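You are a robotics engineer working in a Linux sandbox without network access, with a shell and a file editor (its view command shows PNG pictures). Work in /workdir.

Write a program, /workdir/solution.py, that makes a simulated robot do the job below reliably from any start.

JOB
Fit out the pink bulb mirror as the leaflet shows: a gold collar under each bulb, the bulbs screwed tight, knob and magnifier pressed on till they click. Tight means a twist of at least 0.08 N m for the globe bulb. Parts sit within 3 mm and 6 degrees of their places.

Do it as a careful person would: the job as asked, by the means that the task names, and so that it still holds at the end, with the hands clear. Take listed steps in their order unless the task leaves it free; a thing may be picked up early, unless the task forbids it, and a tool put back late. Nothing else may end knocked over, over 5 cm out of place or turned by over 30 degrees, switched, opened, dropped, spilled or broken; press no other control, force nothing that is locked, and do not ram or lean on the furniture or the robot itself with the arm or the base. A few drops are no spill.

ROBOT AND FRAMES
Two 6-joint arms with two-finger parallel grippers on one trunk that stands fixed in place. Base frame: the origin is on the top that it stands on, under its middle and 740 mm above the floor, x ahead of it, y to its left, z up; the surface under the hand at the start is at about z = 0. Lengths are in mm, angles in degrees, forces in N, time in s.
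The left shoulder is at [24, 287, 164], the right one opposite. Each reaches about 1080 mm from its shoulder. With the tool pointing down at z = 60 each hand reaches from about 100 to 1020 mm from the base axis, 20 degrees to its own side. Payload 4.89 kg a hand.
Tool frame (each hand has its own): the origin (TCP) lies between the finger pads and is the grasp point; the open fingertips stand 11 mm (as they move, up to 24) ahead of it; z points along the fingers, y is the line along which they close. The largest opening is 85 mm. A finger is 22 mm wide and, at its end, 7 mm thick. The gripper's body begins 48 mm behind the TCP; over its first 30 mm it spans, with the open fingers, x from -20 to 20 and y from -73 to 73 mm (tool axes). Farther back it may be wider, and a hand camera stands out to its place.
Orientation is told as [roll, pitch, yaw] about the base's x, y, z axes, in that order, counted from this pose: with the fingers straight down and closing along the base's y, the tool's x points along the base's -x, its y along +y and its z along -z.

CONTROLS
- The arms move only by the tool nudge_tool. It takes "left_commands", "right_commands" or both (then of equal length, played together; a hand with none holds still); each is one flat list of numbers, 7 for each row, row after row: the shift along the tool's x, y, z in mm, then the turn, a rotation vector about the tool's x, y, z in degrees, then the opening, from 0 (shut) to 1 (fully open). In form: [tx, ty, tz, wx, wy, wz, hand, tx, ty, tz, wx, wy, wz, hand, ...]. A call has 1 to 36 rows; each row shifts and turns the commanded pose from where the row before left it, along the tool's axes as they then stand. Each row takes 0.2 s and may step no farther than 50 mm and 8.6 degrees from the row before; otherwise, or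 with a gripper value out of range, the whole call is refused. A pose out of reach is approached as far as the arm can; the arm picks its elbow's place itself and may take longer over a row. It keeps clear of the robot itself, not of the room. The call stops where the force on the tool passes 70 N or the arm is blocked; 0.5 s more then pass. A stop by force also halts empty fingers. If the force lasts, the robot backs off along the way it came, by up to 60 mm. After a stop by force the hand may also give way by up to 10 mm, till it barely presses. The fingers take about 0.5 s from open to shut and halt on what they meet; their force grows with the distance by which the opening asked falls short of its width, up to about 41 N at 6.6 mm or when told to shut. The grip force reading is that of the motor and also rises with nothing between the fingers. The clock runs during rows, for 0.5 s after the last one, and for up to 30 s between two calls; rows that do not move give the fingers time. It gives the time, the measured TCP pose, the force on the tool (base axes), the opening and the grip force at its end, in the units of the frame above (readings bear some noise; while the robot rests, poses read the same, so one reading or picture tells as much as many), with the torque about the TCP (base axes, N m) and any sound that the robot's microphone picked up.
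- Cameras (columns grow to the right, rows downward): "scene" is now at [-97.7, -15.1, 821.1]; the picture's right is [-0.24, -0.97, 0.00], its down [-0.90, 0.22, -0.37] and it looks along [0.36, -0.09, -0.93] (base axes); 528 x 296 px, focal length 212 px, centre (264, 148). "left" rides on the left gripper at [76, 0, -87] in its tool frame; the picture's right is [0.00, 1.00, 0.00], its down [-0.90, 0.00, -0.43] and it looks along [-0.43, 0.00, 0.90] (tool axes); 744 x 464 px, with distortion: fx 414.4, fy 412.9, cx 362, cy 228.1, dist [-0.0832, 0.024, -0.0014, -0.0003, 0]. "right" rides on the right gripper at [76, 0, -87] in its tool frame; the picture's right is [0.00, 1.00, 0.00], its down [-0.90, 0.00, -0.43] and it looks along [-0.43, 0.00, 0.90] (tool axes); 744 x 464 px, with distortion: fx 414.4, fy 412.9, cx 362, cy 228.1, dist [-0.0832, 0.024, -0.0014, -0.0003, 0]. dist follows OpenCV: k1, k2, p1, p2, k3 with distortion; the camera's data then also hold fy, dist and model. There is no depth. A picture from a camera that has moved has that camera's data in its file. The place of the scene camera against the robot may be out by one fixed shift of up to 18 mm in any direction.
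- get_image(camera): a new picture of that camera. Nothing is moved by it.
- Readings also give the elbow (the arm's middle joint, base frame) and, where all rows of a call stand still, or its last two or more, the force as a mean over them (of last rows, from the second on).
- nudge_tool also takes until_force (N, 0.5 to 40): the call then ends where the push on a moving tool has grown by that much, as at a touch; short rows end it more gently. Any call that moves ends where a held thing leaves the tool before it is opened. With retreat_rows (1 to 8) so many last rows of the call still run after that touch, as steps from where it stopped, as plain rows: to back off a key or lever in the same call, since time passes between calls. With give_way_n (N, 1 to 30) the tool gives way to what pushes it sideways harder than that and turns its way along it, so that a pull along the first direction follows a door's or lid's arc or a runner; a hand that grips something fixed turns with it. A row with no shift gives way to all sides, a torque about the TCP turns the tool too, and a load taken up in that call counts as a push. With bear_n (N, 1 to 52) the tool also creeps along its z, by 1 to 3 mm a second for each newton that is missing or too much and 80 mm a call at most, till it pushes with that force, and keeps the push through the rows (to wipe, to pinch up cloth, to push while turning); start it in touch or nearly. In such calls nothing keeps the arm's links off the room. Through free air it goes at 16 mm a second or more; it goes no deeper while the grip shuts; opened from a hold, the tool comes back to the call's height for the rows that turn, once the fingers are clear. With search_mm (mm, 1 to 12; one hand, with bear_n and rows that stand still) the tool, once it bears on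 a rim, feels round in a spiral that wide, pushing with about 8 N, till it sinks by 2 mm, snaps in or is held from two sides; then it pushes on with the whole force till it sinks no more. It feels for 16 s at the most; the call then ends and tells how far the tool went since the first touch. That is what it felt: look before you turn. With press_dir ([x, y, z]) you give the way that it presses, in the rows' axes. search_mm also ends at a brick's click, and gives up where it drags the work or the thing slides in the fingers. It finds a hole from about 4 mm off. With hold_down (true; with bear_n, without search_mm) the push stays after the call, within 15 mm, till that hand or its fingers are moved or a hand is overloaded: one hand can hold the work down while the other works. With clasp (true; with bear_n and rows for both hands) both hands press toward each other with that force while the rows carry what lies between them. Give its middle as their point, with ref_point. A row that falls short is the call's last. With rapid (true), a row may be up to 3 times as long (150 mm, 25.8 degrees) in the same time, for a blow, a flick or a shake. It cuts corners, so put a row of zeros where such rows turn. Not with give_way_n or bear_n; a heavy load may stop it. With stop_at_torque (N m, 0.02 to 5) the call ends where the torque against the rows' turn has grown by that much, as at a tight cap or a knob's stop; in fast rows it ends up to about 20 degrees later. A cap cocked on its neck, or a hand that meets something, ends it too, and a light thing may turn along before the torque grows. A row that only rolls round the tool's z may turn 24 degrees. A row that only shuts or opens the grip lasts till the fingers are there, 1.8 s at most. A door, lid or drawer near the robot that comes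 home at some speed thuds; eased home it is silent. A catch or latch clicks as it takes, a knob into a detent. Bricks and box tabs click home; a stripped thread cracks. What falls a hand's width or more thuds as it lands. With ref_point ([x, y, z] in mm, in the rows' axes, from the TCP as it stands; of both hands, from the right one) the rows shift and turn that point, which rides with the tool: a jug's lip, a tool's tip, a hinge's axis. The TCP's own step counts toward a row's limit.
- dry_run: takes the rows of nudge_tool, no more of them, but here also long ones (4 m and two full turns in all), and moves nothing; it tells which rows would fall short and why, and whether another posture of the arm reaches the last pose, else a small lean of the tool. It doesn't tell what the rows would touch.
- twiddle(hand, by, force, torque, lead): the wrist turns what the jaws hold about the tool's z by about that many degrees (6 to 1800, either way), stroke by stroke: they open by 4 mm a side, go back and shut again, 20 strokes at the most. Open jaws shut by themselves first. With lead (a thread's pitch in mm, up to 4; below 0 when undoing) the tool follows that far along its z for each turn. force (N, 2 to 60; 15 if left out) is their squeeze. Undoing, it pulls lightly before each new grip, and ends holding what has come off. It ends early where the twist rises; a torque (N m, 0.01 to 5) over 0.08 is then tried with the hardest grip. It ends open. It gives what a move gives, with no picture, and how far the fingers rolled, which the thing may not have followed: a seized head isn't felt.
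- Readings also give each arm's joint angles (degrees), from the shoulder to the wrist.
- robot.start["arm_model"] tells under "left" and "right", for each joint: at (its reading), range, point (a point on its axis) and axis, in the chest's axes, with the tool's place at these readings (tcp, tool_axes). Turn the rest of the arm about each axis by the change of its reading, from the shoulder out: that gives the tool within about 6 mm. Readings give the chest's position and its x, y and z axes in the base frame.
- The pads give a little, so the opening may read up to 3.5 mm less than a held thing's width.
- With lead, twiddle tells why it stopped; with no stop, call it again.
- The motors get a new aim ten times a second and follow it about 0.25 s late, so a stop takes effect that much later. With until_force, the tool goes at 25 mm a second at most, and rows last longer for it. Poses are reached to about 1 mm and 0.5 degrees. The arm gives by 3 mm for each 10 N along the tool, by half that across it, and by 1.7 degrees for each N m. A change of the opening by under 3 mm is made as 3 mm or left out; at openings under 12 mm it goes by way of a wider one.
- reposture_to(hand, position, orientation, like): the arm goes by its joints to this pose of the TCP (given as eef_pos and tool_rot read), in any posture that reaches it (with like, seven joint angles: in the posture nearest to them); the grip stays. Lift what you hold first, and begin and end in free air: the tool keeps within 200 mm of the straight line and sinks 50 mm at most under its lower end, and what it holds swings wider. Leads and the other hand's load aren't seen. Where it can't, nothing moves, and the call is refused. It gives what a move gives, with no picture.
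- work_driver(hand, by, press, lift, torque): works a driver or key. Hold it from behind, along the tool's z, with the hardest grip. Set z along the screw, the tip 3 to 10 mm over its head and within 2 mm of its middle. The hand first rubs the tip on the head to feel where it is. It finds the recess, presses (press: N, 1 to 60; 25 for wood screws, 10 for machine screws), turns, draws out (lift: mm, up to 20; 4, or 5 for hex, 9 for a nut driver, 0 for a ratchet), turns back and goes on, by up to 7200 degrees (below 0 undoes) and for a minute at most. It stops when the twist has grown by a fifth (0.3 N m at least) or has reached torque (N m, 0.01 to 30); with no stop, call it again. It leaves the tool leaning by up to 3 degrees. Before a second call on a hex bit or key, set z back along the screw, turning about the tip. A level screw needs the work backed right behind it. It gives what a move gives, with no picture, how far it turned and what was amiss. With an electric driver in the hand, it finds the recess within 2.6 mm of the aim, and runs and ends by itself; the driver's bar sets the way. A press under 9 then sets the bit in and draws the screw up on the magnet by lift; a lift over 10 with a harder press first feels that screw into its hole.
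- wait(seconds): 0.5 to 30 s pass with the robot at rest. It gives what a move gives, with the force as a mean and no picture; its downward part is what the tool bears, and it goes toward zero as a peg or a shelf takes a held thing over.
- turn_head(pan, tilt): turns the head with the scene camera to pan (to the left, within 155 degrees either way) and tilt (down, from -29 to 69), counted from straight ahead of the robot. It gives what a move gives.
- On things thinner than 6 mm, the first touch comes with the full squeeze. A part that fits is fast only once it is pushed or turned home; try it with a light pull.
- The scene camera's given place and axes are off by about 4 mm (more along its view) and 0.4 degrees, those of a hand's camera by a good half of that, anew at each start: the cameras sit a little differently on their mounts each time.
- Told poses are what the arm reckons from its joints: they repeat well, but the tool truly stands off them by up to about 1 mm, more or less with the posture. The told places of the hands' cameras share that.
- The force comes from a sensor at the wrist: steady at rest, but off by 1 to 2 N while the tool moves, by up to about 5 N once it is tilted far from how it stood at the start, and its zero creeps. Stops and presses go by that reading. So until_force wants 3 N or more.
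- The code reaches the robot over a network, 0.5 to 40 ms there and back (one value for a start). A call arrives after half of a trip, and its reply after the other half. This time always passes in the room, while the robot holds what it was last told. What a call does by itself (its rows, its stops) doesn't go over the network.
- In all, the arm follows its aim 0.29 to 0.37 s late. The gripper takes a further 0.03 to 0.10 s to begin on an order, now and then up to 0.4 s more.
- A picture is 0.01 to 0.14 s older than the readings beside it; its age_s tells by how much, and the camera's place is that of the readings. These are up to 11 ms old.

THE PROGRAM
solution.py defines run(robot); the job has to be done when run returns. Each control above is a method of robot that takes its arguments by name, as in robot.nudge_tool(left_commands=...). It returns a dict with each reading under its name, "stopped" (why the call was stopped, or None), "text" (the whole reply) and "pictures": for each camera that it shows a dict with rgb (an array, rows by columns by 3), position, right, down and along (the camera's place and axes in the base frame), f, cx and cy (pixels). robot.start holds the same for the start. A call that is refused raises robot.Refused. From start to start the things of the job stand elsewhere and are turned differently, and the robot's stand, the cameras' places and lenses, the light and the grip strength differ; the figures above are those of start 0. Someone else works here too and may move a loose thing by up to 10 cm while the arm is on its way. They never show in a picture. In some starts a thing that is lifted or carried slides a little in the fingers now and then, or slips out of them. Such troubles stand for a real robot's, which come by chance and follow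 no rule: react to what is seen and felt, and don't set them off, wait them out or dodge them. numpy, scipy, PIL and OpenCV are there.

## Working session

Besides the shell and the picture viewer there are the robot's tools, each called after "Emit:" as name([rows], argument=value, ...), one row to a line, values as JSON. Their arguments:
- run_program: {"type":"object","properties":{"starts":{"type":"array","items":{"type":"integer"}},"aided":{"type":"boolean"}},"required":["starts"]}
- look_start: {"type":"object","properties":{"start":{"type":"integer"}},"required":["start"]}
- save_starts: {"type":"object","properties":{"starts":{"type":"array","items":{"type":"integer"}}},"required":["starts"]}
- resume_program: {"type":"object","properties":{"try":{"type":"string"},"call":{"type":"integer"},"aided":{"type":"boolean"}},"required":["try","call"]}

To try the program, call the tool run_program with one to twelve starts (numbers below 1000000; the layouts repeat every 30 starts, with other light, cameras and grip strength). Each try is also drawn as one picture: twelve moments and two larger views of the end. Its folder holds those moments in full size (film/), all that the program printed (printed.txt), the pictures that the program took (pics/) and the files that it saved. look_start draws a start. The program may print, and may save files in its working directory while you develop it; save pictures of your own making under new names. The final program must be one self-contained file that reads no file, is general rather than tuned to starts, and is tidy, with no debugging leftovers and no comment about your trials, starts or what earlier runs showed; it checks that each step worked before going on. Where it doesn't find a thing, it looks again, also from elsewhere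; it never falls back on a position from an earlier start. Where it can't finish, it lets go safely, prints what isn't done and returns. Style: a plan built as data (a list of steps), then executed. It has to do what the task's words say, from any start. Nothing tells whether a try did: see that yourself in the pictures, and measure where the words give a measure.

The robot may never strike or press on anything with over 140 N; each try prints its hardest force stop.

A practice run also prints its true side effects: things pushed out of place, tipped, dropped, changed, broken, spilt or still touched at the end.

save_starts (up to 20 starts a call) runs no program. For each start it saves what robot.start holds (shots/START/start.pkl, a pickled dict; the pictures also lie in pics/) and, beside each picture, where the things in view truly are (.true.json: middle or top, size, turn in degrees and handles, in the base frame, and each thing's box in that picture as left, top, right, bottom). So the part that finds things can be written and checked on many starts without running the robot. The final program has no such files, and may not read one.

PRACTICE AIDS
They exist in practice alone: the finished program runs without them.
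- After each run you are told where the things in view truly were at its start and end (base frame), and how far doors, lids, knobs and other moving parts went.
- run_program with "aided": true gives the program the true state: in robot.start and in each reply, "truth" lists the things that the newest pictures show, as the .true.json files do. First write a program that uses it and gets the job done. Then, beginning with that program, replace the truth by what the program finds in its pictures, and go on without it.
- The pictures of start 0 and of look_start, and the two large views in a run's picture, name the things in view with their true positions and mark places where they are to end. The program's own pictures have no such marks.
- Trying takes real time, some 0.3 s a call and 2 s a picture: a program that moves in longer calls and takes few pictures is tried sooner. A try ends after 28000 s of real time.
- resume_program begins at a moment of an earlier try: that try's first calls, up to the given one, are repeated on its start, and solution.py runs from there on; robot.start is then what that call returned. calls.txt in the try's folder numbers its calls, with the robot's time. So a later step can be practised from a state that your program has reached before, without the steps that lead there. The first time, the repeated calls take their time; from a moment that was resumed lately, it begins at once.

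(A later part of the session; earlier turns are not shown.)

```bash
cd /workdir && ls -la . src dev runs | head -120 && wc -l src/*.py
```

```text
.:
total 132
drwxr-xr-x 10 agent agent  4096 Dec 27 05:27 .
drwxr-xr-x 22 root  root   4096 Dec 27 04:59 ..
drwxr-xr-x  2 agent agent  4096 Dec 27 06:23 __pycache__
-rwxr-xr-x  1 agent agent   357 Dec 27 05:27 build.sh
drwxr-xr-x  2 agent agent  4096 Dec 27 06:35 dev
drwxr-xr-x  2 agent agent  4096 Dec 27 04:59 pics
drwxr-xr-x 35 agent agent  4096 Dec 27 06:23 runs
drwxr-xr-x 32 agent agent  4096 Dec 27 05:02 shots
-rw-r--r--  1 agent agent 82475 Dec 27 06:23 solution.py
drwxr-xr-x  2 agent agent  4096 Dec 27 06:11 src
drwxr-xr-x  3 agent agent  4096 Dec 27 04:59 start0
drwxr-xr-x  2 agent agent  4096 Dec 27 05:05 view

dev:
total 152
drwxr-xr-x  2 agent agent 4096 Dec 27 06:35 .
drwxr-xr-x 10 agent agent 4096 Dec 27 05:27 ..
-rw-r--r--  1 agent agent 2270 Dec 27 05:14 base.py
-rw-r--r--  1 agent agent  176 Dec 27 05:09 cam6.npy
-rw-r--r--  1 agent agent 1461 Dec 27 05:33 ds.py
-rw-r--r--  1 agent agent 1100 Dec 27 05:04 e1.py
-rw-r--r--  1 agent agent 1630 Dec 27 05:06 e2.py
-rw-r--r--  1 agent agent 2647 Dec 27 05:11 e3.py
-rw-r--r--  1 agent agent 2633 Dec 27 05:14 e4.py
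-rw-r--r--  1 agent agent 1618 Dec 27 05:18 e5.py
-rwxr-xr-x  1 agent agent  220 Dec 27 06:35 lg.sh
-rw-r--r--  1 agent agent 4861 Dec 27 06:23 log.py
-rw-r--r--  1 agent agent 1293 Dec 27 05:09 m1.py
-rw-r--r--  1 agent agent 2516 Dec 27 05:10 m2.py
-rw-r--r--  1 agent agent 4179 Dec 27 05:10 m3.py
-rw-r--r--  1 agent agent 4152 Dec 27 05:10 m4.py
-rw-r--r--  1 agent agent 1317 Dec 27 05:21 m5.py
-rw-r--r--  1 agent agent 1744 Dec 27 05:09 meas.py
-rw-r--r--  1 agent agent  826 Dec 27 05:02 montage.py
-rw-r--r--  1 agent agent 9491 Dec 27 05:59 mounts.pkl
-rw-r--r--  1 agent agent 2003 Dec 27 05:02 plan.py
-rw-r--r--  1 agent agent 3133 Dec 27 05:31 t_data.py
-rw-r--r--  1 agent agent 1402 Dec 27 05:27 t_dry.py
-rw-r--r--  1 agent agent  695 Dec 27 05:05 tile.py
-rw-r--r--  1 agent agent 1340 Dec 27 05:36 v1.py
-rw-r--r--  1 agent agent 1771 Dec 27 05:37 v2.py
-rw-r--r--  1 agent agent 2758 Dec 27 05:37 v3.py
-rw-r--r--  1 agent agent 1055 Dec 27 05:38 v4.py
-rw-r--r--  1 agent agent 1495 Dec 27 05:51 v5.py
-rw-r--r--  1 agent agent 1118 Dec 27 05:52 v6.py
-rw-r--r--  1 agent agent 1308 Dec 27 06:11 v7.py
-rw-r--r--  1 agent agent 1346 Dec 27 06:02 v8.py
-rw-r--r--  1 agent agent  204 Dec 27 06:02 v9.py

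runs:
total 140
drwxr-xr-x 35 agent agent 4096 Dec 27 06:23 .
drwxr-xr-x 10 agent agent 4096 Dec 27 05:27 ..
drwxr-xr-x  3 agent agent 4096 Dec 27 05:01 002_start1
drwxr-xr-x  4 agent agent 4096 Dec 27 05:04 004_start0
drwxr-xr-x  4 agent agent 4096 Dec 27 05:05 005_start0
drwxr-xr-x  4 agent agent 4096 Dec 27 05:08 006_start0
drwxr-xr-x  4 agent agent 4096 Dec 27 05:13 007_start0
drwxr-xr-x  4 agent agent 4096 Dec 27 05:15 008_start0
drwxr-xr-x  4 agent agent 4096 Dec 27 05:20 009_start0
drwxr-xr-x  4 agent agent 4096 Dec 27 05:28 010_start0
drwxr-xr-x  4 agent agent 4096 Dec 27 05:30 011_start0
drwxr-xr-x  4 agent agent 4096 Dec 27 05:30 011_start11
drwxr-xr-x  4 agent agent 4096 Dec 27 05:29 011_start13
drwxr-xr-x  4 agent agent 4096 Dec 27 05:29 011_start5
drwxr-xr-x  4 agent agent 4096 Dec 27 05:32 012_start10
drwxr-xr-x  4 agent agent 4096 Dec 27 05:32 012_start12
drwxr-xr-x  4 agent agent 4096 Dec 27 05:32 012_start13
drwxr-xr-x  4 agent agent 4096 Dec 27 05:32 012_start18
drwxr-xr-x  4 agent agent 4096 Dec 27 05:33 012_start21
drwxr-xr-x  4 agent agent 4096 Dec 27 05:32 012_start22
drwxr-xr-x  4 agent agent 4096 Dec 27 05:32 012_start23
drwxr-xr-x  4 agent agent 4096 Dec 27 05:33 012_start27
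drwxr-xr-x  4 agent agent 4096 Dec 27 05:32 012_start28
drwxr-xr-x  4 agent agent 4096 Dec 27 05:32 012_start29
drwxr-xr-x  4 agent agent 4096 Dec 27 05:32 012_start3
drwxr-xr-x  4 agent agent 4096 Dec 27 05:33 012_start5
drwxr-xr-x  4 agent agent 4096 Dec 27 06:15 013_start0
drwxr-xr-x  4 agent agent 4096 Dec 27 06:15 013_start12
drwxr-xr-x  4 agent agent 4096 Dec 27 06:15 013_start23
drwxr-xr-x  4 agent agent 4096 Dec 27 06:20 014_start0
drwxr-xr-x  4 agent agent 4096 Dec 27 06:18 014_start12
drwxr-xr-x  4 agent agent 4096 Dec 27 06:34 015_start0
drwxr-xr-x  4 agent agent 4096 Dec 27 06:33 015_start12
drwxr-xr-x  4 agent agent 4096 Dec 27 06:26 015_start23
drwxr-xr-x  4 agent agent 4096 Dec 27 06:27 015_start5

src:
total 104
drwxr-xr-x  2 agent agent  4096 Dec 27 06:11 .
drwxr-xr-x 10 agent agent  4096 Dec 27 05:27 ..
-rw-r--r--  1 agent agent  5573 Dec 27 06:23 a_geo.py
-rw-r--r--  1 agent agent  5673 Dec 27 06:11 b_arm.py
-rw-r--r--  1 agent agent  8387 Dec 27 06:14 c_view.py
-rw-r--r--  1 agent agent  8972 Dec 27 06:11 e_shape.py
-rw-r--r--  1 agent agent  3904 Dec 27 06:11 f_kit.py
-rw-r--r--  1 agent agent  6551 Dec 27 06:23 g_find.py
-rw-r--r--  1 agent agent  9395 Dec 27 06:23 h_rig.py
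-rw-r--r--  1 agent agent  6992 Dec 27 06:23 i_bench.py
-rw-r--r--  1 agent agent 22155 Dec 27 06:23 j_job.py
  172 src/a_geo.py
  123 src/b_arm.py
  152 src/c_view.py
  184 src/e_shape.py
   83 src/f_kit.py
  118 src/g_find.py
  197 src/h_rig.py
  134 src/i_bench.py
  462 src/j_job.py
 1625 total
```

```bash
cd /workdir && cat src/a_geo.py src/b_arm.py src/c_view.py
```

```text
"""Fit out the pink bulb mirror: collars, dimmer knob, magnifier and bulbs, in the leaflet's order.

One arm works at a time while the other is stowed. Everything is found with the hand cameras, by
fitting the parts' known shapes to the edges in the pictures. Lengths are in mm, angles in degrees.
"""
from contextlib import suppress
from dataclasses import dataclass
from functools import cached_property, partial
from itertools import product
from typing import Callable

import cv2
import numpy as np
from scipy.spatial.transform import Rotation

# ------------------------------------------------------------------------------------------------
# Poses: 4 x 4 matrices, singly or in stacks
# ------------------------------------------------------------------------------------------------

X, Y, Z = np.eye(3)
DOWN = np.diag([-1.0, 1, -1, 1])
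MIRRORED = np.diag([1.0, -1, 1, 1])


def shift(offset):
    offset = np.asarray(offset, float)
    pose = np.broadcast_to(np.eye(4), offset.shape[:-1] + (4, 4)).copy()
    pose[..., :3, 3] = offset
    return pose


def turn(axis, angle=1.0):
    vector = np.asarray(angle, float)[..., None] * axis
    pose = shift(np.zeros(vector.shape))
    matrices = Rotation.from_rotvec(vector.reshape(-1, 3), degrees=True).as_matrix()
    pose[..., :3, :3] = matrices.reshape(vector.shape + (3,))
    return pose


def turn_vector(pose):
    return Rotation.from_matrix(pose[..., :3, :3]).as_rotvec(degrees=True)


def turn_onto(source, target):
    """The least turn that takes one unit vector onto another."""
    axis = np.cross(source, target)
    if length(axis) < 1e-9:
        axis = square_to(source)
    return turn(unit(axis), angle_between(source, target))


def levelled(pose, axis, spot):
    """The pose brought to a spot, with its z turned onto an axis by the least turn."""
    return shift(spot) @ turn_onto(axis_of(pose), axis) @ shift(-origin(pose)) @ pose


def inverse(pose):
    return np.linalg.inv(pose)


def origin(pose):
    return pose[..., :3, 3]


def axis_of(pose):
    return pose[..., :3, 2]


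def rotate(pose, vectors):
    return np.asarray(vectors, float) @ np.swapaxes(pose[..., :3, :3], -1, -2)


def place(pose, points):
    points = np.asarray(points, float)
    return rotate(pose, points) + (origin(pose)[..., None, :] if points.ndim > 1 else origin(pose))


def length(vectors):
    return np.sqrt(np.einsum("...i,...i", vectors, vectors))


def unit(vectors):
    vectors = np.asarray(vectors, float)
    return vectors / np.maximum(length(vectors), 1e-9)[..., None]


def square_to(vector):
    return unit(np.cross(vector, X if abs(vector[0]) < 0.9 else Y))


def angle_between(first, second):
    return np.degrees(np.arccos(np.clip(np.einsum("...i,...i", first, second), -1, 1)))


def wrapped(angle):
    return (angle + 180) % 360 - 180


def circle(count):
    angles = np.linspace(0, 2 * np.pi, count, endpoint=False)
    return np.stack([np.cos(angles), np.sin(angles), 0 * angles], -1)


def grid(*values):
    """Every combination of the values, as one flat array for each of them."""
    return [column.ravel().astype(float) for column in np.meshgrid(*values, indexing="ij")]


def straight(start, goal, step):
    """Poses along the straight way from start (left out) to goal."""
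    way, twist = origin(goal) - origin(start), turn_vector(inverse(start) @ goal)
    count = max(1, int(np.ceil(max(length(way) / step, length(twist) / 8))))
    shares = np.arange(1, count + 1) / count
    return shift(shares[:, None] * way) @ start @ turn(twist, shares)


# ------------------------------------------------------------------------------------------------
# Obstacles: each gives the distance of points from it, below zero inside
# ------------------------------------------------------------------------------------------------

def box(pose, low, high):
    back, middle, half = inverse(pose), np.add(high, low) / 2, np.subtract(high, low) / 2

    def distance(points):
        beyond = np.abs(place(back, points) - middle) - half
        return length(np.maximum(beyond, 0)) + np.minimum(beyond.max(-1), 0)
    return distance


def drum(pose, radius, bottom, top):
    back = inverse(pose)

    def distance(points):
        local = place(back, points)
        out = length(local[..., :2]) - radius
        over = np.abs(local[..., 2] - (top + bottom) / 2) - (top - bottom) / 2
        return np.hypot(np.maximum(out, 0), np.maximum(over, 0)) + np.minimum(np.maximum(out, over), 0)
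    return distance


def rod(start, end, radius):
    start, way = np.asarray(start, float), np.subtract(end, start)

    def distance(points):
        share = np.clip((points - start) @ way / max(way @ way, 1e-9), 0, 1)
        return length(points - start - share[..., None] * way) - radius
    return distance


def table(points):
    return points[..., 2]


def beads(start, end, radius, spacing=None):
    """A row of spheres (x, y, z, radius) from start to end."""
    count = int(np.ceil(length(np.subtract(end, start)) / (spacing or radius))) + 1
    return np.c_[np.linspace(start, end, count), np.full(count, radius)]


def moved(pose, spheres):
    centres = place(pose, spheres[:, :3])
    return np.concatenate([centres, np.broadcast_to(spheres[:, 3:], centres.shape[:-1] + (1,))], -1)


def clearance(spheres, obstacles):
    """The least gap between each set of spheres and the obstacles."""
    gaps = np.full(spheres.shape[:-2], np.inf)
    for distance in obstacles:
        gaps = np.minimum(gaps, (distance(spheres[..., :3]) - spheres[..., 3]).min(-1))
    return gaps


# ------------------------------------------------------------------------------------------------
# The robot's body. The left arm is the mirror image of the right one.
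# ------------------------------------------------------------------------------------------------

SHOULDER = np.array([60, -420, 163.9])
UPPER_ARM, FOREARM, WRIST_ASIDE, WRIST_AHEAD, TOOL_REACH = 425, 392, 134, 100, 242
JOINT_LOW = np.array([-166, -90, 8, -60, 20, -171])
JOINT_HIGH = np.array([166, 105, 161, 265, 160, 171])
STOWED = np.array([-160, -10, 90, 80, 90, 0.0])
READY = np.array([15, -22, 108, 86, 90, 0.0])
FULL_OPENING = 85.0
CAMERA = np.array([76, 0, -87.0])
CAMERA_LEAN = 25.3
CAMERA_SIGHT = rotate(turn(Y, -CAMERA_LEAN), Z)
LINK_MARGIN = 8
OTHER = {"left": "right", "right": "left"}

LINKS = [
    beads((0, 0, -150), (0, 0, 20), 64),
    np.r_[beads((0, 38, 0), (0, 158, 0), 60), beads((0, 138, 50), (0, 138, 400), 52)],
    np.r_[beads((0, 27, 0), (0, 147, 0), 56), beads((0, 7, 50), (0, 7, 390), 40)],
    np.r_[beads((0, -13, 0), (0, 127, 0), 41), beads((-20, 134, 0), (80, 134, 0), 41)],
    beads((0, 0, 20), (0, 0, -110), 41),
]
GRIPPER_BODY = np.array([(0, 0, -128, 40), (0, 0, -104, 40), (0, 0, -84, 30), (-44, 0, -103, 28),
                         (82, 0, -98, 22), (55, 0, -108, 13), (0, 48, -70, 27), (0, -48, -70, 27)], float)
HEAD_POLE = [drum(np.eye(4), 48, 0, 88), box(np.eye(4), (-115, -24, 80), (80, 24, 110)),
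             rod((-10, 0, 100), (-150, 0, 760), 24), rod((-150, 0, 840), (-90, 0, 840), 90)]


def upright(yaw, pitch=0.0):
    """The tool pointing down, pitched and then turned about the vertical."""
    return turn(Z, yaw) @ turn(Y, pitch) @ DOWN


def fingertip(opening):
    """How far the fingertips stand ahead of the TCP: they advance as they shut."""
    return min(24.2, np.sqrt(57.15 ** 2 - (opening / 2 - 4.9) ** 2) - 32.4)


def finger(opening):
    """Spheres over the surface of the finger on the tool's +y side."""
    side, tip = opening / 2, fingertip(opening)
    rows = [beads((x, side + y, tip), (x, side + y, tip - 36), 0, 6) for x in (-11, 0, 11) for y in (0, 7.5)]
    for x in (-7, 7):
        rows += [beads((x, side + 10, tip - 7), (x, side + 17, tip - 36), 0, 6),
                 beads((x, side + 10, tip - 42), (x, side + 25, tip - 51), 8),
                 beads((x, side + 26, tip - 59), (x, 61, -84), 8)]
    return np.concatenate(rows)


def gripper(opening):
    """Spheres that make up the gripper, in the tool's frame."""
    one = finger(opening)
    return np.r_[one, one * (1, -1, 1, 1), GRIPPER_BODY + (0, 0, 0, 3)]


def as_right(hand, pose):
    return pose if hand == "right" else MIRRORED @ pose @ MIRRORED


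def chain(joints):
    """The poses of the right arm's links, and last of its tool."""
    q = np.moveaxis(np.asarray(joints, float), -1, 0)
    poses = [shift(SHOULDER) @ turn(Z, q[0])]
    for step in (turn(Y, q[1]), shift(UPPER_ARM * Z) @ turn(Y, q[2]), shift(FOREARM * Z) @ turn(Y, -q[3]),
                 shift((WRIST_AHEAD, WRIST_ASIDE, 0)) @ turn(X, 90 - q[4]),
                 shift(-TOOL_REACH * Z) @ DOWN @ turn(Z, q[5])):
        poses.append(poses[-1] @ step)
    return poses


def tool_at(hand, joints):
    return as_right(hand, chain(joints)[-1])


def joints_for(hand, tools):
    """Joint angles for a stack of tool poses, elbow up; NaN where a pose is out of reach."""
    tools = as_right(hand, tools)
    along = axis_of(tools)
    wrist = origin(tools) - TOOL_REACH * along - SHOULDER
    radius = length(wrist[:, :2])
    with np.errstate(invalid="ignore", divide="ignore"):
        pan = np.arctan2(wrist[:, 1], wrist[:, 0]) - np.arcsin(WRIST_ASIDE / radius)
        ahead = np.stack([np.cos(pan), np.sin(pan), 0 * pan], -1)
        aside = np.cross(Z, ahead)
        link = unit(np.cross(along, aside))
        inner = wrist - WRIST_AHEAD * link
        out, up = (inner * ahead).sum(1), inner[:, 2]
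        elbow = np.arccos((out ** 2 + up ** 2 - UPPER_ARM ** 2 - FOREARM ** 2) / (2 * UPPER_ARM * FOREARM))
        lift = np.arctan2(out, up) - np.arctan2(FOREARM * np.sin(elbow), UPPER_ARM + FOREARM * np.cos(elbow))
        dip = np.arctan2(-link[:, 2], (link * ahead).sum(1))
        swing = np.arccos((along * aside).sum(1))
        roll = np.arctan2((link * tools[:, :3, 1]).sum(1), -(link * tools[:, :3, 0]).sum(1))
        joints = np.degrees(np.stack([pan, lift, elbow, lift + elbow - dip, swing, roll], -1))
        reached = (joints >= JOINT_LOW).all(1) & (joints <= JOINT_HIGH).all(1) & (radius > WRIST_ASIDE + 25)
    joints[~reached] = np.nan
    return joints


def link_spheres(hand, joints):
    spheres = np.concatenate([moved(pose, link) for pose, link in zip(chain(joints), LINKS)], -2)
    return spheres if hand == "right" else spheres * (1, -1, 1, 1)


def self_clearance(joints):
    """The gap between the outer end of an arm and its own inner links."""
    poses = chain(joints)
    links = [moved(pose, link) for pose, link in zip(poses, LINKS)]
    body = moved(poses[-1], np.r_[GRIPPER_BODY, [(0, 35, -10, 30), (0, -35, -10, 30)]])
    gaps = []
    for outer, inner in ((links[3:] + [body], links[:2]), ([links[4], body], links[2:3])):
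        first, second = np.concatenate(outer, -2)[:, :, None], np.concatenate(inner, -2)[:, None]
        gaps.append((length(first[..., :3] - second[..., :3]) - first[..., 3] - second[..., 3]).min((1, 2)))
    return np.minimum(*gaps)


def robot_around(hand):
    """What the working arm has to keep clear of on the robot: the head's pole and the other arm's base."""
    base = shift(SHOULDER * (1, 1 if hand == "left" else -1, 0))
    return [drum(base, 76, 0, 25), drum(base, 64, 0, 245)] + HEAD_POLE


# ------------------------------------------------------------------------------------------------
# Pictures
# ------------------------------------------------------------------------------------------------

FAINT_EDGE = 4.0
EDGE_BINS = 8
SIGHT_STEPS = np.cumsum(np.linspace(0.7, 12, 40))
CHART_HEIGHT, CHART_STEP = 15.0, 1.25
CHART_LOW, CHART_HIGH = np.array([-120, -640]), np.array([760, 640])


def sample(image, pixels):
    """The image's values at pixels (column, row) of any shape; zero outside."""
    flat = pixels.reshape(-1, 2).astype(np.float32)
    padded = np.r_[flat, np.zeros((64 - len(flat) % 64, 2), np.float32)].reshape(-1, 64, 2)
    values = cv2.remap(image, padded, None, cv2.INTER_LINEAR).reshape((-1,) + image.shape[2:])
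    return values[:len(flat)].reshape(pixels.shape[:-1] + image.shape[2:])


def slopes(image):
    return cv2.Sobel(image, -1, 1, 0, scale=1 / 8), cv2.Sobel(image, -1, 0, 1, scale=1 / 8)


def edge_field(image):
    """For each pixel, a complex number: twice the edge's normal angle, and its clearness from 0 to 1."""
    across, down = slopes(image)
    field = (across ** 2 - down ** 2).sum(-1) + 2j * (across * down).sum(-1)
    return field / (np.abs(field) + FAINT_EDGE ** 2)


class View:
    """One picture of a hand camera, with the tool's pose and opening at that moment."""

    def __init__(self, picture, tool, opening, mount):
        self.tool = tool
        self.rgb = cv2.GaussianBlur(picture["rgb"].astype(np.float32), (0, 0), 0.7)
        self.slopes = slopes(self.rgb)
        self.focus = np.array([picture["f"], picture["fy"]])
        self.centre = np.array([picture["cx"], picture["cy"]])
        self.distortion = np.asarray(picture["dist"], float)
        self.told = shift(picture["position"])
        self.told[:3, :3] = Rotation.from_matrix(np.c_[picture["right"], picture["down"], picture["along"]]).as_matrix()
        self.remount(mount)
        self.clear = self.beside_fingers(opening)

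    def remount(self, mount):
        """Allow for how the camera truly sits against its told place."""
        self.camera = self.told @ mount
        self.eye = origin(self.camera)

    def project(self, points):
        local = (points - self.eye) @ self.camera[:3, :3]
        depth = np.maximum(local[..., 2], 1)
        x, y = np.clip(local[..., 0] / depth, -1.5, 1.5), np.clip(local[..., 1] / depth, -1.5, 1.5)
        k1, k2, p1, p2, k3 = self.distortion
        square = x * x + y * y
        swell = 1 + square * (k1 + square * (k2 + square * k3)) + 2 * (p1 * y + p2 * x)
        return np.stack([x * swell + p2 * square, y * swell + p1 * square], -1) * self.focus + self.centre

    def beside_fingers(self, opening):
        """A mask of the pixels that the fingers don't cover."""
        mask = np.zeros(self.rgb.shape[:2], np.uint8)
        mask[3:-3, 3:-3] = 1
        one = finger(opening)
        bulge = np.r_[np.eye(3), -np.eye(3)]
        for spheres in (one, one * (1, -1, 1, 1)):
            for group in (spheres[spheres[:, 2] > fingertip(opening) - 44], spheres[spheres[:, 3] > 0]):
                points = group[:, None, :3] + (group[:, None, 3:] + 2.5) * bulge
                pixels = self.project(place(self.tool, points.reshape(-1, 3)))
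                cv2.fillConvexPoly(mask, cv2.convexHull(pixels.round().astype(np.int32)), 0)
        return mask

    def covers(self, point, margin=0):
        pixel = self.project(point)
        return bool((pixel > -margin).all() and (pixel < np.array(self.clear.shape[::-1]) + margin).all())

    def shows(self, points, blockers=()):
        """Which points are in the picture with no finger or blocker in front of them."""
        shown = sample(self.clear, self.project(points)) > 0
        if len(blockers) and shown.any():
            middle = points[shown].mean(0)
            sight = middle + SIGHT_STEPS[:, None] * unit(self.eye - middle)
            width = length(points[shown] - middle).max() + 5
            rays = points[shown, None] + SIGHT_STEPS[:, None] * unit(self.eye - points[shown])[:, None]
            gaps = [distance(rays).min(-1) for distance in blockers if distance(sight).min() < width]
            shown[shown] = np.min(gaps + [np.zeros(len(rays))], 0) > -0.3
        return shown

    def colours(self, points, blockers=()):
        return sample(self.rgb, self.project(points[self.shows(points, blockers)]))

    def normals(self, points, tangents):
        """Where points of an outline are in the picture, and the directions across it there."""
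        pixels = self.project(points)
        along = unit(self.project(points + 0.3 * tangents) - pixels)
        return pixels, np.stack([along[..., 1], -along[..., 0]], -1)

    def strength(self, pixels, normals):
        """How steeply the colour changes along the normals, less its change at right angles to them."""
        across, down = (sample(slope, pixels) for slope in self.slopes)
        x, y = normals[..., :1], normals[..., 1:]
        return np.maximum(length(across * x + down * y) - 0.7 * length(across * y - down * x), 0)

    def nearest_edges(self, pixels, normals, reach):
        """For each pixel, how far along its normal the likeliest edge is, and how clear that is."""
        offsets = np.arange(-reach - 1, reach + 1.01, 0.5)
        strength = self.strength(pixels[:, None] + offsets[:, None] * normals[:, None], normals[:, None])
        before, at, after = strength[:, :-2], strength[:, 1:-1], strength[:, 2:]
        clearness = np.where((at > before) & (at >= after), at ** 2 / (at ** 2 + FAINT_EDGE ** 2), 0)
        merit = clearness * at ** 0.3 * np.exp(-0.7 * (offsets[1:-1] / reach) ** 2)
        best = np.arange(len(pixels)), merit.argmax(1)
        between = 0.25 * (after - before)[best] / np.maximum((2 * at - before - after)[best], 1e-6)
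        return offsets[1:-1][best[1]] + np.clip(between, -0.25, 0.25), clearness[best]

    def steepness(self, points):
        """The steepest change of colour within a few pixels of each point; infinite where it doesn't show."""
        steepest = cv2.dilate(np.hypot(*(length(slope) for slope in self.slopes)), np.ones((7, 7), np.uint8))
        return np.where(self.shows(points), sample(steepest, self.project(points)), np.inf)

    def edge_maps(self, spread):
        """For each direction, how much likelier than chance an edge is within so many pixels."""
        field = edge_field(self.rgb)
        maps = []
        for angle in np.arange(EDGE_BINS) * 2 * np.pi / EDGE_BINS:
            agreeing = np.clip(3 * (field * np.exp(-1j * angle)).real - 2, 0, 1).astype(np.float32)
            disc = cv2.getStructuringElement(cv2.MORPH_ELLIPSE, (2 * spread + 1,) * 2)
            maps.append((cv2.dilate(cv2.blur(agreeing, (2, 2)), disc) - 0.4) * self.clear)
        return np.array(maps, np.float32)

    @cached_property
    def chart(self):
        """The edges of the picture as seen from straight above: the lowest corner, and the edge field."""
        reach = 1.15 * (self.eye[2] - CHART_HEIGHT)
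        low, high = np.maximum(self.eye[:2] - reach, CHART_LOW), np.minimum(self.eye[:2] + reach, CHART_HIGH)
        y, x = np.meshgrid(*(np.arange(low[i], high[i], CHART_STEP) for i in (1, 0)), indexing="ij")
        pixels = self.project(np.stack([x, y, np.full(x.shape, CHART_HEIGHT)], -1))
        clear = cv2.erode(sample(self.clear, pixels), np.ones((3, 3), np.uint8))
        return low, edge_field(sample(self.rgb, pixels)) * clear

    def circles(self, radius, height, least):
        """Level circles of this radius at this height that show at least so clearly: (clearness, centre)."""
        low, field = self.chart
        scale = (self.eye[2] - CHART_HEIGHT) / max(self.eye[2] - height, 60)
        size = radius * scale / CHART_STEP
        y, x = np.mgrid[-int(size) - 3:int(size) + 4, -int(size) - 3:int(size) + 4]
        ring = np.exp(-0.5 * (np.hypot(x, y) - size) ** 2 + 2j * np.arctan2(y, x))
        ring /= np.abs(ring).sum()
        votes = cv2.filter2D(np.float32(field.real), -1, ring.real) + cv2.filter2D(np.float32(field.imag), -1, ring.imag)
        rows, columns = np.nonzero((votes >= least) & (votes == cv2.dilate(votes, np.ones((15, 15), np.uint8))))
        charted = np.c_[low + np.c_[columns, rows] * CHART_STEP, np.full(len(rows), CHART_HEIGHT)]
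        return list(zip(votes[rows, columns], self.eye + (charted - self.eye) / scale))
```

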